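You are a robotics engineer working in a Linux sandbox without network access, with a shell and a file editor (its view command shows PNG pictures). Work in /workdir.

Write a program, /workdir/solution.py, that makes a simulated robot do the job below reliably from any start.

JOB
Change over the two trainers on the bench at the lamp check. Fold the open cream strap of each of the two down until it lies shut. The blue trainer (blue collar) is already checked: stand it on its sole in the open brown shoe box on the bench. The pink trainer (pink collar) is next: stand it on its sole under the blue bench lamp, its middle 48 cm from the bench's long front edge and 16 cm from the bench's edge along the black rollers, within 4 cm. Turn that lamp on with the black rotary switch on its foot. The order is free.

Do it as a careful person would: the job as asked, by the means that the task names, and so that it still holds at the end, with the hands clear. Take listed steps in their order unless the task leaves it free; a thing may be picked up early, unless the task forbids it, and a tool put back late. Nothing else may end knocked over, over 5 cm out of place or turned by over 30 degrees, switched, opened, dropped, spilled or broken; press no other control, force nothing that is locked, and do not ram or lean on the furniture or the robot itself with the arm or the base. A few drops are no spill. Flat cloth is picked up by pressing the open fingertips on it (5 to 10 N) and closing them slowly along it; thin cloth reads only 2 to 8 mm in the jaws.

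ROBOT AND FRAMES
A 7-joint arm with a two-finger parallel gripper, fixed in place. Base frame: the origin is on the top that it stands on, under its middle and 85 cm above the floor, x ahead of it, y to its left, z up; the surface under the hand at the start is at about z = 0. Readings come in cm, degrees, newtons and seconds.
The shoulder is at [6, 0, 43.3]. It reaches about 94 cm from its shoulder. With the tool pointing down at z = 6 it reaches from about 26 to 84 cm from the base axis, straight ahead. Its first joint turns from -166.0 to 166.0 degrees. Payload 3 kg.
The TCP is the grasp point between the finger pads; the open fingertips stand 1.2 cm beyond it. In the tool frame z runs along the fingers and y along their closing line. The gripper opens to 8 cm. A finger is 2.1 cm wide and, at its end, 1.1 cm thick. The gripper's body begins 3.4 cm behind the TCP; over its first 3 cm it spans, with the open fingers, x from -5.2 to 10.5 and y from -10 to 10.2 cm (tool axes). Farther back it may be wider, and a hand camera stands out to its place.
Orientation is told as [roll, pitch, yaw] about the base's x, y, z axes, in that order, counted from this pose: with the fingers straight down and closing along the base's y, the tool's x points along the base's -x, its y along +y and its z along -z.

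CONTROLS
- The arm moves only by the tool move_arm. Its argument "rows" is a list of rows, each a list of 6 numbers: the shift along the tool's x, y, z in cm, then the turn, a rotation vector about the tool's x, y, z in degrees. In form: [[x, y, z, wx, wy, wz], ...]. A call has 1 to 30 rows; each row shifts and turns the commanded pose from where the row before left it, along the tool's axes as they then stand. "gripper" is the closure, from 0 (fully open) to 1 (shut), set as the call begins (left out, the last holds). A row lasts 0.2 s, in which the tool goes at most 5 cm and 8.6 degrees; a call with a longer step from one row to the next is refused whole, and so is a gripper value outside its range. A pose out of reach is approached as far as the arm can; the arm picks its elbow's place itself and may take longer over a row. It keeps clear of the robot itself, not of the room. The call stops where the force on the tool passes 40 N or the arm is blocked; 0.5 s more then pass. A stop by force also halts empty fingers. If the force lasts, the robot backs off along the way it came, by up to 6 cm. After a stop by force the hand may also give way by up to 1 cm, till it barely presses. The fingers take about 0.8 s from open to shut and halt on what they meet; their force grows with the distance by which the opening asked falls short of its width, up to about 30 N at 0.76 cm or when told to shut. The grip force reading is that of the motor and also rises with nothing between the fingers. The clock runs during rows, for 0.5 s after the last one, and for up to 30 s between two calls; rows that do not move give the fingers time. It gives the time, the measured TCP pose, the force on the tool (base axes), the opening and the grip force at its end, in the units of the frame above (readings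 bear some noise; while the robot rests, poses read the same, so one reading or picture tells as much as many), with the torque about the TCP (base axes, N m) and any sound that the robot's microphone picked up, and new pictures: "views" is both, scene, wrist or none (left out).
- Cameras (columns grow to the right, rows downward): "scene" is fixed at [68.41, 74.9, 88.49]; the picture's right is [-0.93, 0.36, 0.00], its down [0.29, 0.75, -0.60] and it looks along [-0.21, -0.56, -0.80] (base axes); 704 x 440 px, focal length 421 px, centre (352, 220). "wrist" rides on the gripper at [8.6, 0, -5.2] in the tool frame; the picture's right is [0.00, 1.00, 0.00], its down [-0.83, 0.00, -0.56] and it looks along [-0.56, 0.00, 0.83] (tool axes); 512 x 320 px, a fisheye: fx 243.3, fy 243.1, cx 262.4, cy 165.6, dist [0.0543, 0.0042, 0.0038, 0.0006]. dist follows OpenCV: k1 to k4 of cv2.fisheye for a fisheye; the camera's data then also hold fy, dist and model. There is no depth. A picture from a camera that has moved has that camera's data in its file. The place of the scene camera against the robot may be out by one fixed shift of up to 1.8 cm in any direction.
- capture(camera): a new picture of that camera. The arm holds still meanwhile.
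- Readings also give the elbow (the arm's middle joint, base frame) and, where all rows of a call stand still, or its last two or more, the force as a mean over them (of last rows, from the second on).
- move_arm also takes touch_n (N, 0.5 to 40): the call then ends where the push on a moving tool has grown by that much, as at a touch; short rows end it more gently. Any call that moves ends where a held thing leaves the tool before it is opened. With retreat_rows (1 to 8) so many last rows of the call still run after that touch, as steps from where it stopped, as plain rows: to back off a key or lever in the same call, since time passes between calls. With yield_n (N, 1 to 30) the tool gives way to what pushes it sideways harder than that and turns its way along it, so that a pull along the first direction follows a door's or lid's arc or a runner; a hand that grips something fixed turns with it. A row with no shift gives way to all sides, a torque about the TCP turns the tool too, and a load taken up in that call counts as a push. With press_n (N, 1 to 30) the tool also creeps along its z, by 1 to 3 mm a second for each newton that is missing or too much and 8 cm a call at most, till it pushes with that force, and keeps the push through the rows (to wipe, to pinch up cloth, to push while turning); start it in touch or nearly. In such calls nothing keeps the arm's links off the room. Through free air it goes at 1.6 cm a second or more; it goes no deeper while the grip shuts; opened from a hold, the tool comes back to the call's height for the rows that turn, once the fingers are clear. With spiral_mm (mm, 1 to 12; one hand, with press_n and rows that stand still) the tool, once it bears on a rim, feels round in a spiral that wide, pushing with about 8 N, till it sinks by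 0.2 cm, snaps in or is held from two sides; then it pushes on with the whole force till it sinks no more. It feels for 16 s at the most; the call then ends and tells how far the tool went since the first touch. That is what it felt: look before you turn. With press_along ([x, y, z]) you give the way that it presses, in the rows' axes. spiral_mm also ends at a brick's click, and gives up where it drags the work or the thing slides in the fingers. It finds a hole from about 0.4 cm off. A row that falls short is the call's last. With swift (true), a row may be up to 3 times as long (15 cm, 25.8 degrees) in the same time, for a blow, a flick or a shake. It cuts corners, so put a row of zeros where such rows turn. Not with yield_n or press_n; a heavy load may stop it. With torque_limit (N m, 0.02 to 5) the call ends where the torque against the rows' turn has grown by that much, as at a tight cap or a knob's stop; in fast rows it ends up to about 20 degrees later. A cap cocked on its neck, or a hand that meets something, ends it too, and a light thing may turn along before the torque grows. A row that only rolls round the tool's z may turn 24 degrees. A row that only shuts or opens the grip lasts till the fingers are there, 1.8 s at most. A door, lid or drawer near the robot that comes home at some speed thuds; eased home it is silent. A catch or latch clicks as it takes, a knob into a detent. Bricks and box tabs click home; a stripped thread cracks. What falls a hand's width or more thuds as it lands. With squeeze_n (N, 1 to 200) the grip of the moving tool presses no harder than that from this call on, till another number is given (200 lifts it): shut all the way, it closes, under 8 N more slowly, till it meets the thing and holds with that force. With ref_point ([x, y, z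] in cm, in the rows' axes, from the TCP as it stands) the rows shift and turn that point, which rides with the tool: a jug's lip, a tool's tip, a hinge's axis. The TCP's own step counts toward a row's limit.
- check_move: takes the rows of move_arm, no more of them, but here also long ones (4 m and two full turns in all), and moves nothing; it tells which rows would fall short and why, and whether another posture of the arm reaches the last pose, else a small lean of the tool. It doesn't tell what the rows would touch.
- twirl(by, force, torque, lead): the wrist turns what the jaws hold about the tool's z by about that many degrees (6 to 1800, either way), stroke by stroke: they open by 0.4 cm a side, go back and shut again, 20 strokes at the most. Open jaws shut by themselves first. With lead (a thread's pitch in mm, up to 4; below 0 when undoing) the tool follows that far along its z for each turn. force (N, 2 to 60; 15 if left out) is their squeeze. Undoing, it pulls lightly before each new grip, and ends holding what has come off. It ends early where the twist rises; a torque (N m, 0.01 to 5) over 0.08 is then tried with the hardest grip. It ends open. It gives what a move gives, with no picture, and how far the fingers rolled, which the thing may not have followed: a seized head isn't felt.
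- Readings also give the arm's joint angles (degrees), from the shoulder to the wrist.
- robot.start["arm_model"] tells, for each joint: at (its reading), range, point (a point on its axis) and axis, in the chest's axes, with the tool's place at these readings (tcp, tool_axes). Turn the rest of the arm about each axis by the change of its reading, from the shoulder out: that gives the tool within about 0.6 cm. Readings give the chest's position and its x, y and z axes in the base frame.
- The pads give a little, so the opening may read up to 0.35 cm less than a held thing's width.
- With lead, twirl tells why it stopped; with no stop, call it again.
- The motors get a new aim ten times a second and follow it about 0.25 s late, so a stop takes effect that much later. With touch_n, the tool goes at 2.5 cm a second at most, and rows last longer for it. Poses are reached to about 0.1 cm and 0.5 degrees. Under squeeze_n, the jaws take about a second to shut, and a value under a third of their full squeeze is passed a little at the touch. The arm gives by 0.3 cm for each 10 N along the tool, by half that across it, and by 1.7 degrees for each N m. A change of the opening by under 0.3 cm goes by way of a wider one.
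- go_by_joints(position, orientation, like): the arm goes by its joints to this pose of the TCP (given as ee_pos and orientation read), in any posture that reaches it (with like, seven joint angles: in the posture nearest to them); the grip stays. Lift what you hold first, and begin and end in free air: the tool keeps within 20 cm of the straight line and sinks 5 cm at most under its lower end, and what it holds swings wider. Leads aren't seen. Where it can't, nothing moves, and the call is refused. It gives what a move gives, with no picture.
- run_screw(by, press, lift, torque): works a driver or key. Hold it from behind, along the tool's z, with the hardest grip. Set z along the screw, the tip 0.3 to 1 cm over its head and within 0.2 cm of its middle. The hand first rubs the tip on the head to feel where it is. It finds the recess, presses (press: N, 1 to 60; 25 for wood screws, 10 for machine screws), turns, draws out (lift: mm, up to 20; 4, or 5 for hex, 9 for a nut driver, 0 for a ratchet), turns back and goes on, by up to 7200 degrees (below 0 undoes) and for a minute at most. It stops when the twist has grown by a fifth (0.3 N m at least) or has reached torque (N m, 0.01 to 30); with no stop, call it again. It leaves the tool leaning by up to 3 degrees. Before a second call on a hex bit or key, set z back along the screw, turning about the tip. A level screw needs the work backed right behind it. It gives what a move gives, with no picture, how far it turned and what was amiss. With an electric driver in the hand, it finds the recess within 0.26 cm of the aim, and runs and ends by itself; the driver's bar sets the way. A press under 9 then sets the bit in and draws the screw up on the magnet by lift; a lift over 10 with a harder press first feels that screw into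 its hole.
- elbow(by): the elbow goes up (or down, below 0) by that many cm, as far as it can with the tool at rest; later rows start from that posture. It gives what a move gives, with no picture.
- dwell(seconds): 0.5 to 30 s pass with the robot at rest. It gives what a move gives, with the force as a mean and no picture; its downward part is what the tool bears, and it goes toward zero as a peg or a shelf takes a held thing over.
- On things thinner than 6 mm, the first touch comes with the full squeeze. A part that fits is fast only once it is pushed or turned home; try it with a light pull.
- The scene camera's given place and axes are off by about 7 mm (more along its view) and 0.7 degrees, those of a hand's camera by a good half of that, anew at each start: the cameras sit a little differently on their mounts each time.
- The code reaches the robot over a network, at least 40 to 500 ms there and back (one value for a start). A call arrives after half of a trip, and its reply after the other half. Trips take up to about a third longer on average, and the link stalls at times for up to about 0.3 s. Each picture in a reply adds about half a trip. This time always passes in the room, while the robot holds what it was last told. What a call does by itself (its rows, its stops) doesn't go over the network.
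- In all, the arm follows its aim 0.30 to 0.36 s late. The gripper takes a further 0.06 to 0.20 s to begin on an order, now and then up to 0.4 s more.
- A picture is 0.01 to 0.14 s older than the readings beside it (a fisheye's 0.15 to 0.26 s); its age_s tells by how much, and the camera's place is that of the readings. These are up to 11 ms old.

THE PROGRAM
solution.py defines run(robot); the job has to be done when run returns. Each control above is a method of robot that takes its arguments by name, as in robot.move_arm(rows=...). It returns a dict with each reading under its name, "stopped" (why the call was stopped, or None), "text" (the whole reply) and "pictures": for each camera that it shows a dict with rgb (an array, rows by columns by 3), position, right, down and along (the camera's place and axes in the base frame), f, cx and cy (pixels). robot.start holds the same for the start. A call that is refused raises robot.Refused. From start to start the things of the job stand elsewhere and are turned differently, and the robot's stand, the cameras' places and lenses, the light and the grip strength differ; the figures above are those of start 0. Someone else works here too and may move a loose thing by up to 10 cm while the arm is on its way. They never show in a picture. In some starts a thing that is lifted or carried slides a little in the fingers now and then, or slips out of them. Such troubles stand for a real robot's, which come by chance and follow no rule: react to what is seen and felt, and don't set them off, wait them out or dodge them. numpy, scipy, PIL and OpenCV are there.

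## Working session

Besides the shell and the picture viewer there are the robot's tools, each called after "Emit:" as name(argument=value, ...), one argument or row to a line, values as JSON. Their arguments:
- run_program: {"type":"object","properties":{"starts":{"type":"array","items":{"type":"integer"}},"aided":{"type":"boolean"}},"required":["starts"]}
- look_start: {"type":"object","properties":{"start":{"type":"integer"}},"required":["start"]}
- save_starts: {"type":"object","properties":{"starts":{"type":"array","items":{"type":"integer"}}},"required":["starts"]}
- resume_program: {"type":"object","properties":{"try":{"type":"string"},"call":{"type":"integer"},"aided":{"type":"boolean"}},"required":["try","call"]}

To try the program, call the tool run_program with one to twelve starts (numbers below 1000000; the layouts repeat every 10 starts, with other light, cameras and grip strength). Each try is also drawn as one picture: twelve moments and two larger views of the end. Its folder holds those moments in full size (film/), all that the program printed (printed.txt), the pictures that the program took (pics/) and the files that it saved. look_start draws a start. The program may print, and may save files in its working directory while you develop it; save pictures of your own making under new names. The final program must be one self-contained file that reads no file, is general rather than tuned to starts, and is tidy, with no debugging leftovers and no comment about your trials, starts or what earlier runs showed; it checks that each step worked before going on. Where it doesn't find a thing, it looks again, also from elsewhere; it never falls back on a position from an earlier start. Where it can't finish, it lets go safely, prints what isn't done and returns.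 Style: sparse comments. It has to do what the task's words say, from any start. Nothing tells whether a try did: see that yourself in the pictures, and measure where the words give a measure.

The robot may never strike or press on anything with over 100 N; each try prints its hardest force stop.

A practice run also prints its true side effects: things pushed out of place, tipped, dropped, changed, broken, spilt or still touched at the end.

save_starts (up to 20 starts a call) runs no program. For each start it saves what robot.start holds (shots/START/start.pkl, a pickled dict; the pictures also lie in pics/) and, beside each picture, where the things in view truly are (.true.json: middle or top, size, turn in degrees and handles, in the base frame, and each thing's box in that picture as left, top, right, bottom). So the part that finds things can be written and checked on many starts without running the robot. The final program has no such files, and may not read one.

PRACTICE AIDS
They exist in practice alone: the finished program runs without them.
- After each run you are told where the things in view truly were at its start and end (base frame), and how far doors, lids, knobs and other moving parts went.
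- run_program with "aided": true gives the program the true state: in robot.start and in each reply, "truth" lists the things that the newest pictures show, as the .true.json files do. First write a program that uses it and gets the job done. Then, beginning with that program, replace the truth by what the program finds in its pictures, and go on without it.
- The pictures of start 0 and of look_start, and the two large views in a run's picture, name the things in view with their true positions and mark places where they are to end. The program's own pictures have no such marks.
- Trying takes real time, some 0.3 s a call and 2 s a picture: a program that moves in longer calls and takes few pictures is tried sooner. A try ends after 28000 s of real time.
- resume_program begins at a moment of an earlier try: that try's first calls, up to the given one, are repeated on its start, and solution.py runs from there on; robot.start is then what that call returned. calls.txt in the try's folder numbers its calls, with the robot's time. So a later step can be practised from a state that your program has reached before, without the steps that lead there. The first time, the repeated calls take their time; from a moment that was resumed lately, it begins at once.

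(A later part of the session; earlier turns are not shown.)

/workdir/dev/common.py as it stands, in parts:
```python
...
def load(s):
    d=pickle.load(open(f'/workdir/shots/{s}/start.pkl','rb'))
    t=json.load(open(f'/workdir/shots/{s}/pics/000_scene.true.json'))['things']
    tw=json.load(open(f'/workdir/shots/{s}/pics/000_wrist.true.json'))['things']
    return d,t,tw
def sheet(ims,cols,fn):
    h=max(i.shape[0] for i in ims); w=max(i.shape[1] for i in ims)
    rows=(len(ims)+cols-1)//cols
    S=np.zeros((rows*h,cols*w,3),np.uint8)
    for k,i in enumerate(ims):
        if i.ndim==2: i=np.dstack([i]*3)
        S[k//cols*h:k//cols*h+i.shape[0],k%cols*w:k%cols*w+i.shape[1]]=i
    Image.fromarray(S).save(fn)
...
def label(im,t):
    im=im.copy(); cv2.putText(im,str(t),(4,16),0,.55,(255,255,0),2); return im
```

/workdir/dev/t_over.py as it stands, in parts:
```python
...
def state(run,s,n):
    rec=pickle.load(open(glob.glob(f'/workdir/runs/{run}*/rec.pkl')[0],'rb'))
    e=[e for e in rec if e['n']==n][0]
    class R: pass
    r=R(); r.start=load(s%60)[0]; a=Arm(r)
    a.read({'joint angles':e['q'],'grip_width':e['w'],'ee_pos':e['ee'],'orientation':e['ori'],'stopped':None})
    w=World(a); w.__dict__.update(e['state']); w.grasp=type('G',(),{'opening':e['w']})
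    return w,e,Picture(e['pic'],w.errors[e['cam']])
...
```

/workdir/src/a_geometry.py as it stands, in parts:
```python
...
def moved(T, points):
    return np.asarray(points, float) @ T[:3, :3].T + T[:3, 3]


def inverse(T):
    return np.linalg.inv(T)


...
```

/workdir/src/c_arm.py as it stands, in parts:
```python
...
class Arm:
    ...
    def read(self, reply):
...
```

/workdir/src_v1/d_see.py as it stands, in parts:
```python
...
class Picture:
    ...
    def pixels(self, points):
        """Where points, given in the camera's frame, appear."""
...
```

```bash
cd /workdir; cat src/d_look.py src/d_see.py
```

```text
# ---------------------------------------------------------------- looks of the things

LIGHT, DARK, BROWN, GREEN, YELLOW, BLUE, PINK, VIOLET = range(8)
BORDER = np.dtype([("place", "3f4"), ("side", "3f4"), ("normal", "3f4"), ("behind", "3f4"),
                   ("width", "f4"), ("colour", "i4")])


def border(corners, normal, colour, width, spacing, smooth=False):
    """Spots along a line on a surface that shows a colour to the line's left, for that width at least."""
    corners = np.array(corners, float)
    way = np.r_[0, np.cumsum(np.linalg.norm(np.diff(corners, axis=0), axis=1))]
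    steps = np.linspace(0, way[-1], int(way[-1] / spacing) + 2)
    line = CubicSpline(way, corners)(steps) if smooth else np.array([np.interp(steps, way, c) for c in corners.T]).T
    spots = np.zeros(len(line) - 1, BORDER)
    spots["place"] = (line[1:] + line[:-1]) / 2
    spots["normal"] = normal(spots["place"]) if callable(normal) else normal
    spots["side"] = unit(np.cross(spots["normal"], np.diff(line, axis=0)))
    spots["width"], spots["colour"] = width, colour
    return spots


def patch(middle, right, up, colour, width, spacing, sides="brtl"):
    """The bottom, right, top and left borders of a rectangle, given by its middle and half sides."""
    corners = np.array(middle) + np.array([[-1, -1], [1, -1], [1, 1], [-1, 1], [-1, -1]]) @ np.array([right, up])
    return np.concatenate([border(corners[k:k + 2], unit(np.cross(right, up)), colour, width, spacing)
                           for k in range(4) if "brtl"[k] in sides])


def disc(middle, right, up, colour, width, spacing):
    angles = np.linspace(0, 2 * np.pi, 17)[:, None]
    return border(middle + np.cos(angles) * right + np.sin(angles) * up, unit(np.cross(right, up)), colour, width, spacing)


def outline(middle, half, colour, width, spacing):
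    """The edges of a block of one colour; each counts only where the face behind it is turned away."""
    faces = [(out, np.cross(Z, out), Z) for out in (X, Y, -X, -Y)] + [(Z, X, Y)]
    spots = np.concatenate([patch(middle + out * half, right * half, up * half, colour, width, spacing)
                            for out, right, up in faces])
    spots["behind"] = -spots["side"]
    spots["side"] = unit(spots["side"] - spots["normal"])
    spots["normal"] *= 5
    return spots


def carried(T, spots):
    spots = spots.copy()
    spots["place"] = moved(T, spots["place"])
    for way in ("side", "normal", "behind"):
        spots[way] = spots[way] @ T[:3, :3].T
    return spots


def with_mirror(spots):
    return np.concatenate([spots, carried(np.diag([1.0, -1, 1, 1]), spots)])


def trainer_look(collar_colour):
    def outward(places):
        return unit(places - np.clip(places, [-7.5, 0, 3], [7, 0, 3]))

    def sideways(places):
        return unit(outward(places) * [1, 1, 0] + 0.15 * Z)

    collar = [[-2.2, 0, 12.1], [-2.7, 1.7, 11.1], [-4.5, 2.4, 10.2], [-7.3, 2.8, 9.6], [-9.5, 2.1, 10.3], [-10.6, 0, 11]]
    tongue = [[-3.7, 2.35, 10], [-1.6, 2.25, 9.5], [0.3, 1.9, 8.6], [4.7, 1.7, 6.9]]
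    lace_panel = [[5.6, 3.4, 5.35], [1, 3.4, 6.7], [-3.9, 3.1, 8.1]]
    vamp = [[5.85, 0, 6.55], [5.7, 1.9, 6.3], [5.7, 3.3, 5.4]]
    toe = [[8, 3.3, 4.2], [10.1, 1.8, 4.7], [10.7, 0, 4.6]]
    sole = [[-10.7, 0, 3.3], [-9, 2.4, 3.8], [-5.5, 3.3, 4], [-2.3, 3.7, 2.8], [3.4, 4.3, 2.65], [7, 4.1, 3.1]]
    return with_mirror(np.concatenate([
        border(collar, Z, collar_colour, 1.2, 0.5, True), border(tongue, outward, LIGHT, 1.0, 0.7, True),
        border(lace_panel, outward, LIGHT, 1.0, 0.8, True), border(vamp, outward, LIGHT, 0.8, 0.5, True),
        border(toe, outward, LIGHT, 1.6, 0.5, True), border(sole, sideways, LIGHT, 1.6, 1.0, True)]))


def strap_look():
    """The two edges of a shut strap where it crosses the dark tongue."""
    middle = HINGE + 3.44 * Y
    arc = [middle + 3.65 * (np.cos(a) * STRAP_UP + np.sin(a) * Y) for a in np.linspace(-0.5, 0.5, 7)]
    return np.concatenate([border(line, lambda places: unit(places - middle), LIGHT, 0.8, 0.3)
                           for line in (arc + 1.1 * HINGE_AXIS, arc[::-1] - 1.1 * HINGE_AXIS)])


def bench_look():
    return np.concatenate([
        border([[20, 0.2, 0], [-70, 0.2, 0]], Z, LIGHT, 4, 2.5),
        border([[-70, 0.3, 0], [20, 0.3, 0]], Z, GREEN, 4, 2.5),
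        border([[0, -29, 0], [0, -85, 0]], Z, DARK, 4, 1.2),
        border([[28, -29, 0], [5, -29, 0]], Z, DARK, 3, 1.5),
        border([[6, -85, 0], [28, -85, 0]], Z, DARK, 3, 1.5),
        outline([2.1, -28.4, 2.55], [1.5, 0.6, 2.55], YELLOW, 1.2, 1.0),
        *[disc(np.array([x, -26.7, z]), -1.7 * X, 1.7 * Z, DARK, 1.5, 1.0)
          for x, z in ((11.6, 34), (11.6, 42.5), (18.8, 42.5))]])


def lamp_look():
    return np.concatenate([
        patch([0, 0.05, 4.3], -3.4 * X, 3.95 * Z, LIGHT, 0.9, 0.7, "rtl"),
        disc(KNOB + 0.4 * Y, -1.5 * X, 1.5 * Z, DARK, 1.2, 0.6)])


def fingers_look(opening):
    """The borders of the dark finger pads, in the tool frame."""
    y = opening / 2
    return with_mirror(np.concatenate([
        border([[1.0, y + 0.83, 0.95], [1.05, y + 0.81, -0.6]], X, LIGHT, 0.25, 0.05),
        border([[1.06, y + 0.7, -0.63], [-0.62, y + 0.7, -0.62]], -Z, LIGHT, 0.25, 0.15),
        border([[1.0, y + 0.05, 0.95], [1.0, y + 0.8, 0.95]], X, LIGHT, 0.25, 0.15)]))


def box_look():
    return outline(BOX_HALF * Z, BOX_HALF - 0.15, BROWN, 3, 1.5)


# ---------------------------------------------------------------- seeing

def colour_maps(rgb):
    logs = np.log(cv2.GaussianBlur(rgb.astype(np.float32), (0, 0), 0.6) + 8)
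    light = logs.mean(2)
    red, yellow = logs[..., 0] - logs[..., 1], logs[..., 1] - logs[..., 2]
    grey = (np.hypot(red, yellow) < 0.3) & (light > 4.2) & (logs.max(2) < 5.5)
    if grey.mean() > 0.02:
        red, yellow = red - np.median(red[grey]), yellow - np.median(yellow[grey])

    def over(value, low, high):
        return np.clip((value - low) / (high - low), 0, 1)

    return np.stack([1.3 * light, -1.3 * light,
                     over(yellow, 0.12, 0.3) * over(red, 0.03, 0.12) * over(red - yellow, 0.15, 0.0) * over(yellow - red, 0.8, 0.55),
                     over(-red, 0.08, 0.4),
                     over(yellow, 0.5, 1.0),
                     over(-red - yellow, 0.15, 0.45) * over(-yellow, 0, 0.08),
                     over(red, 0.12, 0.33) * over(red - yellow, 0.03, 0.18) * over(red, 1.1, 0.8),
                     over(-yellow, 0.12, 0.22) * over(red, -0.1, -0.04) * over(light, 3.6, 4.0)])


def facing(spots, eye):
    """How much each spot counts as seen from the eye, which is given in the spots' frame."""
    ways = unit(eye - spots["place"])
    front, back = (np.einsum("...ni,ni->...n", ways, spots[key]) for key in ("normal", "behind"))
    return np.clip(5 * front - 0.4, 0, 1) * (back <= 0)


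class Picture:
    def __init__(self, data, error=np.zeros(6)):
        self.data = data
        self.given = pose(data["position"], np.column_stack([data["right"], data["down"], data["along"]]))
        self.camera = self.given @ nudge(error)
        self.maps = colour_maps(data["rgb"])
        self.free = np.zeros(self.maps.shape[1:], np.uint8)
        self.free[1:-1, 1:-1] = 1

    def pixels(self, points):
        """Where points, given in the camera's frame, appear."""
        x, y, z = np.moveaxis(points, -1, 0)
        data = self.data
        if "dist" in data:
            r = np.hypot(x, y) + 1e-6
            angle = np.arctan2(r, z)
            scale = angle * np.polyval(np.float32([*data["dist"][::-1], 1]), angle * angle) / r
        else:
            scale = 1 / np.maximum(z, 0.1)
        return np.stack([data["f"] * scale * x + data["cx"], data.get("fy", data["f"]) * scale * y + data["cy"]], -1)

    def cover(self, balls):
        """Leaves out the parts of the picture that these balls hide."""
        for centre, radius in zip(moved(inverse(self.camera), balls[:, :3]), balls[:, 3]):
            distance = np.linalg.norm(centre)
            if centre[2] > 0 and distance > 2 * radius:
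                middle = np.clip(self.pixels(centre), -5000, 5000)
                cv2.circle(self.free, middle.astype(int).tolist(), int(self.data["f"] * radius / distance), 0, -1)

    def cells(self, uv):
        height, width = self.free.shape
        return np.clip(uv[..., 1] + 0.5, 0, height - 1).astype(np.int32) * width + \
            np.clip(uv[..., 0] + 0.5, 0, width - 1).astype(np.int32)

    def contrast(self, spots, poses, width):
        """For each pose of a thing and each spot: how well the border shows there, and how much the spot counts."""
        T = (inverse(self.camera) @ np.asarray(poses)).astype(np.float32)
        offset = spots["side"] * np.minimum(spots["width"], width)[:, None]
        rotation, place = T[:, :3, :3].transpose(0, 2, 1), T[:, None, :3, 3]
        inner, outer = (self.cells(self.pixels((spots["place"] + way * offset) @ rotation + place)) for way in (1, -1))
        first = spots["colour"] * self.free.size
        step = self.maps.take(first + inner) - self.maps.take(first + outer)
        weight = facing(spots, -place @ T[:, :3, :3]) * self.free.take(inner) * self.free.take(outer)
        return np.clip(step, -0.5, 1), weight

    def match(self, spots, poses, width):
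        """For each pose: the contrast of the spots in view, summed, and their number."""
        parts = [self.contrast(spots, poses[i:i + 2000], width) for i in range(0, len(poses), 2000)]
        return np.hstack([[(step * weight).sum(1), weight.sum(1)] for step, weight in parts])

    def shows(self, colour, points):
        """Whether that colour lies at or near each point."""
        near = cv2.dilate(self.maps[colour], np.ones((15, 15), np.uint8))
        return (near * self.free).take(self.cells(self.pixels(moved(inverse(self.camera), points)))) > 0.5

    def borders(self, spots, T, reach):
        """Seeks each spot's border within reach: the pixel where it is, the way across it and its weight."""
        T = inverse(self.camera) @ T
        points = moved(T, spots["place"])
        uv = self.pixels(points)
        side = self.pixels(moved(T, spots["place"] + 0.1 * spots["side"])) - uv
        along = self.pixels(moved(T, spots["place"] + 0.1 * np.cross(spots["side"], spots["normal"]))) - uv
        across = unit(along[:, ::-1] * [1, -1] + 1e-9)
        across *= np.sign((across * side).sum(1, keepdims=True))
        distance = np.linalg.norm(points, axis=1)
        steps = np.linspace(-1, 1, 21) * np.maximum(3.0, reach * self.data["f"] / distance)[:, None]
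        line = uv[:, None] + steps[..., None] * across[:, None]
        values = map_coordinates(self.maps, [np.repeat(spots["colour"], 21), *line.reshape(-1, 2).T[::-1]], order=1)
        rise = np.maximum(0, np.diff(values.reshape(-1, 21))) * np.hanning(22)[1:-1]
        middle = (rise ** 3 * (steps[:, 1:] + steps[:, :-1]) / 2).sum(1) / ((rise ** 3).sum(1) + 1e-9)
        weight = facing(spots, inverse(T)[:3, 3]) * self.free.take(self.cells(line[:, 4:-4])).min(1)
        sharp = np.lib.stride_tricks.sliding_window_view(rise, 5, 1).sum(2).max(1)
        return uv + middle[:, None] * across, across, weight * np.clip(sharp / 0.4, 0, 1) ** 2


def fit(views, doubt, reaches):
    """Finds the numbers x that put borders where the pictures show them.

    Each view is a picture, spots and a function of x that gives their thing's pose; doubt is how large x may be.
    """
    doubt = np.asarray(doubt, float)
    x = np.zeros(len(doubt))
    for reach in reaches:
        found = [picture.borders(spots, where(x), reach) for picture, spots, where in views]

        def misses(x):
            return np.concatenate([
                ((picture.pixels(moved(inverse(picture.camera) @ where(x), spots["place"])) - uv) * across).sum(1)
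                for (picture, spots, where), (uv, across, _) in zip(views, found)])

        weight = np.concatenate([w for _, _, w in found])
        miss = misses(x)
        J = np.column_stack([(misses(x + 0.01 * d) - miss) / 0.01 for d in np.diag(doubt)])
        step, noise = np.zeros(len(x)), 0.5 + 1.5 * reach
        for _ in range(5):
            w = weight / (1 + ((miss + J @ step) / noise) ** 2) / (2 * noise) ** 2
            step = -np.linalg.solve(J.T @ (w[:, None] * J) + np.eye(len(x)), J.T @ (w * miss) + x / doubt)
        x = x + step * doubt
    return x


def likeness(pictures, spots, poses, width=0.5, wary=0.12):
    """Near 1 where a thing at that pose explains the pictures, near 0 where it does not or is out of view."""
    total, count = sum(picture.match(spots, poses, width) for picture in pictures)
    return total / (count + wary * len(spots))


def peaks(poses, scores, number, reach):
    scores = scores.copy()
    for _ in range(min(number, len(poses))):
        best = poses[scores.argmax()]
        scores[apart(poses, best, reach) < 0.6 * reach] = -1
        yield best


def settle(picture, spots, guess, doubt, pivot=np.eye(4)):
    """The likeness and pose of the best fit near a guess; it shifts and turns at the pivot."""
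    def where(x):
        return guess @ pivot @ nudge(x) @ inverse(pivot)

    T = where(fit([(picture, spots, where)], doubt, (1.6, 1.0, 0.6, 0.4)))
    return likeness([picture], spots, [T])[0], T


def search(picture, spots, poses, doubt, pivot=np.eye(4)):
    if not len(poses):
        return 0.0, None
    guesses = peaks(poses, likeness([picture], spots[::2], poses, 1.3), 4, 6)
    return max((settle(picture, spots, guess, doubt, pivot) for guess in guesses), key=lambda found: found[0])
```

```bash
cd /workdir; cat src/d_world.py; cat dev/spy.py dev/sub.py dev/mock.py dev/lg
```

```text
MOUNT = pose([8.63, 0, -5.13], [[0, -0.827, -0.5621], [1, 0, 0], [0, -0.5621, 0.827]])
FLAT = np.array([2, 2, 0.01, 0.01, 0.01, 12])
TRAINERS = ("blue", "pink")
NAMES = {"blue": "blue trainer", "pink": "pink trainer", "box": "shoe box"}
COLOURS = {"blue": BLUE, "pink": PINK, "box": BROWN}
HELD = np.array([0.7, 0.4, 0.7, 2, 10, 1.5])
FOUND, KEPT = 0.43, 0.3
COLLAR = np.array([-6.5, 0, 10.5])


class World:
    """What is known of the bench and the things on it, in the base frame."""

    def __init__(self, arm):
        self.arm = arm
        self.errors = {"scene": np.zeros(6), "wrist": np.zeros(6)}
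        self.mount_likeness = 0.0
        self.survey = []
        self.bench = None
        self.poses = {}
        self.lost = set(COLOURS)
        self.pressed, self.shut = set(), set()
        self.lit = False
        self.held = self.grasp = self.in_hand = None

    def balls(self, name):
        return TRAINER_BALLS if name in self.shut else np.vstack([TRAINER_BALLS, STRAP_BALLS])

    def riders(self):
        if not self.held:
            return np.vstack([finger_balls(self.arm.opening), finger_balls(8)])
        return np.vstack([finger_balls(self.grasp.opening), riding_balls(self.in_hand, self.balls(self.held))])

    def holding(self, name, grasp):
        """The world as it would be with that trainer in the hand."""
        future = copy(self)
        future.held, future.grasp, future.in_hand = name, grasp, inverse(grasp.pose)
        return future

    def picture(self, camera, data):
        if camera == "wrist" and not self.held and self.mount_likeness < 0.9:
            self.calibrate_hand(data)
        picture = Picture(data, self.errors[camera])
        if camera == "wrist":
            picture.cover(riding_balls(self.arm.pose, finger_balls(self.arm.opening)))
        else:
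            centres, radii = self.arm.chain.balls(self.arm.q[None], self.riders())
            picture.cover(np.column_stack([centres[0], radii + 0.6]))
        return picture

    def calibrate_hand(self, data):
        """Tells from the fingers how the hand camera really sits."""
        picture, spots = Picture(data), fingers_look(self.arm.opening)
        picture.camera = MOUNT
        shifts = grid(*[np.arange(-1.2, 1.21, 0.15)] * 2, np.arange(-1.25, 1.3, 0.25))
        scores = likeness([picture], spots, MOUNT @ pose(-shifts) @ inverse(MOUNT), 0.25)
        guess = np.r_[shifts[np.argmax(scores - 0.05 * (shifts ** 2).sum(1))], 0, 0, 0]

        def tool(x):
            return MOUNT @ inverse(nudge(guess + x)) @ inverse(MOUNT)

        x = fit([(picture, spots, tool)], [0.5] * 3 + [0.2] * 3, (0.2, 0.1, 0.1))
        score = likeness([picture], spots, [tool(x)], 0.15)[0] / 0.89
        if score > max(0.6, self.mount_likeness):
            self.mount_likeness, self.errors["wrist"] = score, guess + x

    def find_bench(self, pictures):
        """Fits the bench, and how the fixed camera really sits, to all pictures so far; tells how well it fits."""
        self.survey += pictures.items()
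        spots = np.concatenate([bench_look(), carried(pose(LAMP_FOOT), lamp_look())])
        seen = [picture for _, picture in self.survey]
        for camera, picture in self.survey:
            picture.camera = picture.given @ nudge(self.errors[camera])
        guesses = [self.bench]
        if self.bench is None:
            poses = inverse(level(*grid(range(-85, -25, 3), range(-66, -10, 3), range(-105, 106, 3)).T))
            guesses = peaks(poses, likeness(seen, bench_look()[::2], poses, 4, 1.0), 6, 10)
        fits = []
        for guess in guesses:
            def bench(x):
                return guess @ pose([-10, -40, 0]) @ level(*x[:3]) @ pose([10, 40, 0])

            def as_seen(camera, picture):
                if camera == "wrist":
                    return bench
                return lambda x: picture.camera @ inverse(picture.given @ nudge(x[3:])) @ bench(x)

            views = [(picture, spots, as_seen(camera, picture)) for camera, picture in self.survey]
            x = fit(views, [5, 5, 5, 1.2, 1.2, 1.2, 0.5, 0.5, 0.5], (5, 4, 3, 2, 1.5, 1, 0.7, 0.5))
            total, count = sum(picture.match(spots, [where(x)], 0.8)[:, 0] for picture, _, where in views)
            fits.append((total / (count + 0.5 * len(spots)), bench(x), x[3:]))
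        score, bench, error = max(fits, key=lambda found: found[0])
        if score > 0.15:
            self.bench, self.errors["scene"] = bench, error
            self.poses["lamp"] = bench @ pose(LAMP_FOOT)
            for camera, picture in self.survey:
                picture.camera = picture.given @ nudge(self.errors[camera])
        return score > 0.15

    def look_of(self, name):
        if name in TRAINERS:
            return np.concatenate([trainer_look(COLOURS[name])] + [strap_look()] * (name in self.shut))
        return box_look() if name == "box" else lamp_look()

    def places(self, name, picture):
        """The poses on the bench that the colours in the picture leave open for a thing."""
        if name == "box":
            poses, mark = level(*grid(range(-45, 40, 2), range(-60, 4, 2), range(0, 180, 6)).T), 7 * Z
        else:
            poses, mark = level(*grid(np.arange(-50, 35, 1.2), np.arange(-76, 4, 1.2), range(0, 360, 10)).T), COLLAR
        return self.bench @ poses[picture.shows(COLOURS[name], moved(self.bench, poses[:, :3] @ np.r_[mark, 1]))]

    def locate(self, name, picture, anywhere):
        """The thing's pose in the picture, or None; it is sought near its last pose first."""
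        spots, known = self.look_of(name), self.poses.get(name)
        score, T = (0.0, None) if known is None else settle(picture, spots, known, FLAT)
        if anywhere and (T is None or likeness([picture], spots, [T], wary=0.02)[0] < 0.6):
            other_score, other = search(picture, spots, self.places(name, picture), FLAT)
            if other_score > max(FOUND, score + 0.05):
                flipped = name == "box" and known is not None and other[:3, 0] @ known[:3, 0] < 0
                return other @ level(0, 0, 180 * flipped)
        return T if score > KEPT else None

    def update(self, pictures):
        """Finds the things anew and tells which camera saw each; the hand camera is the more exact one."""
        seen = {}
        for camera, picture in pictures.items():
            for name in COLOURS:
                T = None if name == self.held else self.locate(name, picture, name not in seen)
                if T is not None:
                    seen[name] = camera
                    if camera == "wrist" or name not in self.poses or apart(T, self.poses[name]) > 2:
                        self.poses[name] = T
        self.lost -= set(seen)
        return seen

    def fit_hold(self, picture):
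        """Finds how the trainer sits in the fingers."""
        spots, tool = self.look_of(self.held), self.arm.pose
        turns = [turn(Y, angle) for angle in (0, -10, 10, -22, 22)]
        guesses = np.array([tool @ pose([0, 0, 0], R) @ self.in_hand for R in turns])
        score, T = max((settle(picture, spots, guess, HELD, inverse(self.in_hand)) for guess in guesses),
                       key=lambda found: found[0] - 0.01 * apart(found[1], guesses[0]))
        if score > KEPT:
            self.in_hand = inverse(tool) @ T

    def fit_lamp(self, picture):
        score, T = settle(picture, lamp_look(), self.bench @ pose(LAMP_FOOT), FLAT * [0.4, 0.4, 1, 1, 1, 0.1])
        if score > KEPT:
            self.poses["lamp"] = T

    def strap_likeness(self, name, picture):
        return likeness([picture], strap_look(), [self.poses[name]], 0.6)[0]

    def glow(self, pictures):
        """The share of the bench under the lamp that the pictures show in violet light."""
        points = moved(self.poses["lamp"], grid(range(-10, 11, 2), range(12, 33, 2), [0]))
        violet = count = 0
        for picture in pictures.values():
            cells = picture.cells(picture.pixels(moved(inverse(picture.camera), points)))
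            violet += picture.maps[VIOLET].take(cells) @ picture.free.take(cells)
            count += picture.free.take(cells).sum()
        return violet / (count + 10)

    def obstacles(self, without=None):
        parts = [placed(self.bench, BENCH)]
        for name, T in self.poses.items():
            if name in (without, self.held):
                continue
            shape = {"lamp": LAMP, "box": BOX}.get(name) or TRAINER + OPEN_STRAP * (name not in self.shut)
            parts.append(placed(T, shape))
        if self.lost:
            parts.append(placed(self.bench, [block((-42, 40), (-66, 6), (0, BOX_HEIGHT))]))
        return np.vstack(parts)

    def around(self, name):
        """What the hand has to keep clear of when it takes a trainer."""
        strap = [] if name in self.shut else [placed(self.poses[name], OPEN_STRAP)]
        return np.vstack([self.obstacles(name), *strap])

    def stands(self, name):
        return name not in self.lost and name != self.held and tilt(self.poses[name]) < 8

    def in_box(self, name):
        return (np.abs((inverse(self.poses["box"]) @ self.poses[name])[:2, 3]) < BOX_HALF[:2]).all()

    def miss(self, name):
        return np.linalg.norm((inverse(self.bench) @ self.poses[name])[:2, 3] - PINK_GOAL[:2])


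import pickle, time, builtins
def log(*a): builtins.print(*a,file=open('log.txt','a'))
def print(*a): builtins.print(*a); log('!!',*a)
np.set_printoptions(precision=1,suppress=True,linewidth=200)
class Spy:
    def __init__(s,robot):
        s.r=robot; s.start=robot.start; s.Refused=robot.Refused; s.truth=robot.start.get('truth'); s.n=0; s.rec=[]; s.last=robot.start
    def __getattr__(s,name):
        def call(**k):
            try: o=getattr(s.r,name)(**k)
            except s.Refused as e:
                log('   REFUSED',name,e); raise
            s.n+=1; s.truth=o.get('truth',s.truth)
            if 'ee_pos' in o: s.last=o
            w=JOB.world
            for c,p in o.get('pictures',{}).items(): s.rec.append(dict(n=s.n,cam=c,pic=p,truth=s.truth,ee=s.last['ee_pos'],ori=s.last['orientation'],w=s.last['grip_width'],q=s.last['joint angles'],
                 state=dict(poses=dict(w.poses),held=w.held,in_hand=w.in_hand,bench=w.bench,errors=dict(w.errors),shut=set(w.shut),lost=set(w.lost))))
            if name!='capture': log(f"   {s.n} {o.get('t')} {name[:4]} n{len(k.get('rows',[]))} {moved(inverse(w.bench),o['ee_pos']) if w.bench is not None else o['ee_pos']} F{o.get('ft_force')} w{o.get('grip_width')} {o.get('heard','')} {(o['stopped'] or '')[:90]}")
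            return o
        return call
def traced(cls,name):
    f=getattr(cls,name)
    def g(self,*a):
        log(name.upper(),*[x for x in a if isinstance(x,str)]); t=time.process_time(); r=f(self,*a)
        if name=='reach_for': log('  grasp',r and (r[0].pose[:3,3],r[0].pose[:3,2],r[0].width),'cpu%.0f'%(time.process_time()-t))
        return r
    setattr(cls,name,g)
for n in('survey','find','fold','switch_on','check_lamp','reach_for','pick','set_down','inspect'): traced(Job,n)
_update=World.update
def update(w,pictures):
    seen=_update(w,pictures); line='  look'
    for n in COLOURS:
        if n not in w.poses: continue
        T=w.arm.pose@w.in_hand if n==w.held else w.poses[n]; b=inverse(w.bench)@T
        line+=f" | {n} {'HELD' if n==w.held else seen.get(n,'-')} {b[:3,3]} {heading(b):.0f} t{tilt(b):.0f}"
        if n in seen: line+=' s%.2f'%likeness([pictures[seen[n]]],w.look_of(n),[T])[0]
        C=[t for t in SPY.truth or [] if t['name']==('box' if n=='box' else 'left trainer')]
        if C:
            m=moved(T,[0,0,.4 if n=='box' else 6.6]); t=min(C,key=lambda t:np.linalg.norm(m-t.get('centre',t.get('top')))); e=np.linalg.norm(m-t.get('centre',t.get('top')))
            line+=f" E{e:.1f}/{wrap(2*(heading(T)-t['yaw']))/2:.0f}/t{t.get('tilt',0)}"
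    log(line); return seen
World.update=update
_run=run
_init=Job.__init__
def init(j,r):
    global JOB
    _init(j,r); JOB=j
Job.__init__=init
def run(robot):
    global SPY
    SPY=Spy(robot)
    try: _run(SPY)
    finally:
        log('cpu',time.process_time()); pickle.dump(SPY.rec,open('rec.pkl','wb'))
def sub(f,a,b,n=1):
    f='/workdir/src/'+f+'.py' if '/' not in f else f
    s=open(f).read(); assert a in s,(f,a); open(f,'w').write(s.replace(a,b,n))
def between(f,a,b,new):
    f='/workdir/src/'+f+'.py'; s=open(f).read(); i=s.index(a); j=s.index(b,i) if b else len(s); open(f,'w').write(s[:i]+new+s[j:])
exec(open('/workdir/dev/data.py').read())
exec(compile(open('/workdir/src/e_job.py').read(),'e_job','exec'))
import time
class Mock:
    class Refused(Exception): pass
    def __init__(s,start):
        s.start=start; s.ch=Chain(start); s.q=np.array(start['joint angles'],float); s.w=8; s.n=0; s.swings=0; s.least=9; s.notes=[]
        s.start=dict(start,**s.reply())
    def reply(s,stopped=None):
        t,R=s.ch.forward(s.q[None])[:2]; s.T=pose(t[0],R[0])
        return {'joint angles':s.q,'grip_width':s.w,'ee_pos':t[0],'orientation':Rotation.from_matrix(R[0]@FINGERS_DOWN).as_euler('xyz',degrees=True),'stopped':stopped,'heard':'click' if s.n else '','ft_force':[0,0,0]}
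    def go_by_joints(s,position,orientation,like): s.q=np.array(like); s.swings+=1; return s.reply()
    def dwell(s,seconds): return s.reply()
    def move_arm(s,rows,gripper=None,**k):
        s.n+=1; T=s.T
        if gripper is not None: s.w=max(8*(1-gripper),s.width if gripper==1 and len(rows)==1 else 0)
        for r in rows:
            T=T@nudge(np.array(r,float)); s.q=s.ch.solve(T[None],s.q[None],4)[0][0]
            w=s.job.world
            if w.held and k.get('touch_n') and (T@w.in_hand)[2,3]<0: return s.reply('touch')
        return s.reply()
def mock(s,blue,pink,box):
    r=Mock(load(s)[0]); j=Job(r); r.job=j; w=j.world; B=truebench(s); r.width=0
    w.bench=B; w.poses=dict(lamp=B@pose(LAMP_FOOT),blue=blue,pink=pink,box=box)
    j.capture=lambda:{}; j.pictures={'wrist':None}; w.find_bench=lambda p:True; w.fit_hold=w.fit_lamp=lambda p:None
    def update(p): w.lost=set(); return {n:'wrist' for n in COLOURS}
    w.update=update; w.strap_likeness=lambda *a:1; w.glow=lambda p:1
    def timed(o,name):
        f=getattr(o,name)
        def g(*a):
            t=time.process_time(); n=r.swings; held=w.held
            if name=='pick': r.width=a[1].width; r.notes.append('G%.0f/%.0f,%.0f,%.0f'%(a[1].width,*(a[1].pose[:3,2]*10)[:2],a[1].pose[0,0]))
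            try: return f(*a)
            finally:
                b=inverse(B)@w.poses[held] if held else None
                r.notes.append(f"{name[:4]}{'>'+a[0]+'(%.0f,%.0f,%.0f)'%(*b[:2,3],heading(b)) if name=='set_down' else ''} {time.process_time()-t:.0f}s/{r.swings-n}")
        setattr(o,name,g)
    for n in('survey','fold','switch_on','reach_for','pick','set_down'): timed(j,n)
    f=j.planner.route
    def route(*a):
        o=f(*a)
        if o is None: r.notes.append('NOROUTE')
        return o
    j.planner.route=route
    globals()['print']=lambda *a:r.notes.append('!!'+str(a[0]))
    t=time.process_time()
    try: j.work()
    except Trouble as e: r.notes.append('FAIL '+str(e))
    del globals()['print']
    print(s,'OK' if not j.steps() else 'UNDONE',f'{time.process_time()-t:.0f}s/{r.swings}',' '.join(r.notes),flush=True)
    return j
if __name__=='__main__':
  for s in map(int,sys.argv[2:]):
    L={n:T for _,T,n in LAY[s%10]}
    if sys.argv[1]=='r':
        g=np.random.default_rng(s); B=truebench(s)
        while True:
            P=[g.uniform([-24,-56,0],[-6,-32,360]),g.uniform([-24,-22,0],[-8,-7,360]),g.uniform([12,-15,0],[19.5,-8,180])]; b,p,x=[B@level(*v) for v in P]
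            ball=lambda T:(riding_balls(T,TRAINER_BALLS)[None,:,:3],TRAINER_BALLS[:,3])
            if gaps(*ball(b),np.vstack([placed(p,TRAINER+OPEN_STRAP),placed(x,BOX),placed(B,BENCH[4:])])).min()>1.5 and gaps(*ball(p),placed(x,BOX)).min()>1.5: break
        print(*[v.round() for v in P],end=' '); mock(s%60,b,p,x)
    else: mock(s,L[BLUE],L[PINK],L[BROWN])
#!/bin/bash
cat /workdir/runs/$1*/log.txt | sed 's/stopped in row/s/; s/the force on the tool changed by as much as was asked[^|]*/touch /' | cut -c1-${2:-170}
```

```bash
cd /workdir; cat dev/t_over.py dev/t_hit.py dev/data.py dev/t_side.py; ls runs | tail -20; ls viz | tail -20
```

```text
exec(open('/workdir/dev/data.py').read())
def state(run,s,n):
    rec=pickle.load(open(glob.glob(f'/workdir/runs/{run}*/rec.pkl')[0],'rb'))
    e=[e for e in rec if e['n']==n][0]
    class R: pass
    r=R(); r.start=load(s%60)[0]; a=Arm(r)
    a.read({'joint angles':e['q'],'grip_width':e['w'],'ee_pos':e['ee'],'orientation':e['ori'],'stopped':None})
    w=World(a); w.__dict__.update(e['state']); w.grasp=type('G',(),{'opening':e['w']})
    return w,e,Picture(e['pic'],w.errors[e['cam']])
def overlay(w,p,k=3,balls=True,prisms=None):
    im=cv2.resize(np.clip(p.data['rgb']*1.2,0,255).astype(np.uint8),None,fx=k,fy=k,interpolation=cv2.INTER_CUBIC)
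    px=lambda P:((p.pixels(moved(inverse(p.camera),P))+.5)*k).astype(np.int32)
    c,r=w.arm.chain.balls(w.arm.q[None],w.riders())
    if balls:
      for cc,rr in zip(c[0],r):
        d=moved(inverse(p.camera),cc)
        if rr>1.3: cv2.circle(im,px(cc).tolist(),int(k*p.data['f']*rr/d[2]),(0,255,0),1,cv2.LINE_AA)
    for cx,cy,yaw,hx,hy,ro,lo,hi in placed(w.poses['lamp'],LAMP) if prisms is None else prisms:
        t=np.radians(np.arange(0,360,15)+7); xy=np.c_[np.sign(np.cos(t))*hx+ro*np.cos(t),np.sign(np.sin(t))*hy+ro*np.sin(t)]
        for z in(lo,hi): cv2.polylines(im,[px(moved(level(cx,cy,yaw),np.c_[xy,np.full(len(t),z)]))],True,(255,0,0),1,cv2.LINE_AA)
    return im
if __name__=='__main__':
    ims=[]
    for run,s,n in(('019_start21',21,79),('019_start21',21,91),('019_start21',21,23),('019_start20',20,25)):
        w,e,p=state(run,s,n); im=overlay(w,p); c=p.pixels(moved(inverse(p.camera)@w.bench,[-18,-58,32]))*3
        x,y=int(np.clip(c[0]-400,0,2112-800)),int(np.clip(c[1]-300,0,1320-700)); ims.append(im[y:y+700,x:x+800])
    sheet(ims,2,'/workdir/viz/a.png')
    w,e,p=state('019_start21',21,75); ch=w.arm.chain
    for q0,tcp in((w.arm.q,[-16.2,-66.1,5.9]),(np.array([5.1,29.3,15.4,141.6,-110.9,31.4,55.3]),[-15,-65.8,4.7]),(np.array([-13.9,32.8,30.9,142.6,-125.1,34.5,66.6]),[-16.3,-65.7,4.1])):
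        T=w.arm.pose.copy(); T[:3,3]=moved(w.bench,tcp); q=ch.solve(T[None],q0[None],8)[0]; pr=w.obstacles(); c,rad=ch.balls(q,w.riders()); print(q)
        for k in range(12):
            g=np.array([gaps(c[:,k:k+1],rad[k:k+1],[p_])[0] for p_ in pr]); print('  ball',k,moved(inverse(w.bench),c[0,k]),rad[k],'gap %.1f'%g.min(),'prism',g.argmin())
exec(open('/workdir/dev/data.py').read())
run,s=sys.argv[1],int(sys.argv[2]); ns=list(map(int,sys.argv[3:]))
rec=pickle.load(open(glob.glob(f'/workdir/runs/{run}*/rec.pkl')[0],'rb'))
class R: pass
r=R(); r.start=load(s%60)[0]; a=Arm(r); ims=[]
for e in rec:
    if e['n'] not in ns: continue
    a.read({'joint angles':e['q'],'grip_width':e['w'],'ee_pos':e['ee'],'orientation':e['ori'],'stopped':None})
    w=World(a); w.__dict__.update(e['state']); w.grasp=type('G',(),{'opening':e['w']})
    ims.append(cv2.resize(label(e['pic']['rgb'],e['n']),(880,550)))
    if e['cam']!='scene': continue
    pr=w.obstacles(); c,rad=a.chain.balls(a.q[None],w.riders())
    print(e['n'],'q',a.q,'clear',a.chain.clearance(a.q[None],pr,w.riders()),'bench err',apart(w.bench,truebench(s)).round(1))
    for k in range(len(rad)):
        g=np.array([gaps(c[:,k:k+1],rad[k:k+1],[p])[0] for p in pr])
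        if g.min()<3.5: print('  ball',k,moved(inverse(w.bench),c[0,k]),rad[k],'gap %.1f'%g.min(),'prism',g.argmin())
sheet(ims,2,'/workdir/viz/hit.png')
exec(open('/workdir/dev/calib.py').read().split("if __name__=='__main__':\n    C={}")[0])
CAL=pickle.load(open('/workdir/dev/calib.pkl','rb')); LAY={k:layout(k) for k in range(10)}
def start_pics(starts=range(60),cams=('scene','wrist')):
    for s in starts:
        d=load(s)[0]; cen,rad=robot_balls(d)
        for cam in cams:
            p=Picture(d['pictures'][cam]); p.camera=p.given@nudge(CAL[s][cam]); p.cover(np.c_[cen[0],rad+.5] if cam=='scene' else np.c_[cen[0],rad][-6:]); yield s,cam,p
exec(open('/workdir/dev/t_over.py').read().split("if __name__")[0])
def truepose(truth,near=None):
    """full poses of the trainers from their straps"""
    out=[]
    for t in truth:
        if t['name']!='left trainer': continue
        S=[s for s in truth if 'strap' in s['name'] and np.linalg.norm(np.subtract(s['pivot'],t['centre']))<5]
        if not S: continue
        s=S[0]; c=np.array(t['centre'])
        R=Rotation.align_vectors([np.array(s['axis'])*10,np.subtract(s['pivot'],c)],[HINGE_AXIS*10,HINGE-[0,0,6.62]])[0].as_matrix()
        out.append(pose(c-R@[0,0,6.62],R))
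    return out
def rect(p,T,y,k=45):
    x,z=np.meshgrid(np.arange(-14,13.5,1/k),np.arange(15,-1.5,-1/k)); P=np.stack([x,np.full_like(x,y),z],-1)
    m=p.pixels(moved(inverse(p.camera)@T,P)).astype(np.float32); im=cv2.remap(np.clip(p.data['rgb']*1.15,0,255).astype(np.uint8),m[...,0],m[...,1],cv2.INTER_CUBIC)
    for i in range(-14,14,2): cv2.line(im,((i+14)*k,0),((i+14)*k,2000),(0,200,0),1); cv2.putText(im,str(i),((i+14)*k+2,14),0,.5,(255,0,0),1)
    for j in range(0,15,2): cv2.line(im,(0,(15-j)*k),(2000,(15-j)*k),(0,200,0),1); cv2.putText(im,str(j),(2,(15-j)*k-2),0,.5,(255,0,0),1)
    return im
if __name__=='__main__':
    w,e,p=state('019_start24',24,160); T=min(truepose(e['truth']),key=lambda T:T[2,2]); print(T,moved(inverse(T),p.camera[:3,3]))
    sheet([rect(p,T,0),rect(p,T,-3.8)],1,'/workdir/viz/a.png')
003_start10
004_start10
005_start10
006_start10
007_start10
008_start10
009_start10
010_start10
011_start1
012_start1
015_start9
016_start10
017_start8
018_start9
019_start20
019_start21
019_start22
019_start23
019_start24
020_start21
a.png
b.png
hit.png
hit20.png
scene0.png
scene1.png
scene2.png
scene3.png
scene4.png
shoes.png
sw.png
wrist.png
```

```bash
cd /workdir; cat > dev/t_lug.py <<'E'
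exec(open('/workdir/dev/t_over.py').read().split("if __name__")[0])
ims=[]
for run,s in(('019_start21',21),('019_start20',20),('019_start22',22)):
    rec=pickle.load(open(glob.glob(f'/workdir/runs/{run}*/rec.pkl')[0],'rb'))
    ns=[e['n'] for e in rec if e['cam']=='scene'][2::5][:4]
    for n in ns:
        w,e,p=state(run,s,n); k=5
        im=cv2.resize(np.clip(p.data['rgb']*1.2,0,255).astype(np.uint8),None,fx=k,fy=k,interpolation=cv2.INTER_CUBIC)
        px=lambda P:((p.pixels(moved(inverse(p.camera)@w.arm.pose,P))+.5)*k).astype(np.int32)
        for P,c in(([-3.8,-3.8,-12.5],(255,0,0)),([3.8,3.8,-12.5],(0,255,0)),([3.8,-3.8,-12.5],(0,0,255)),([-3.8,3.8,-12.5],(255,255,0))):
            cv2.circle(im,px(P).tolist(),5,c,-1)
        c=px([0,0,-11]); x,y=int(np.clip(c[0]-220,0,704*k-440)),int(np.clip(c[1]-200,0,440*k-400)); ims.append(label(im[y:y+400,x:x+440].copy(),f'{s}/{n}'))
sheet(ims,4,'/workdir/viz/a.png')
E
python dev/t_lug.py
```

```text
(no output)
```

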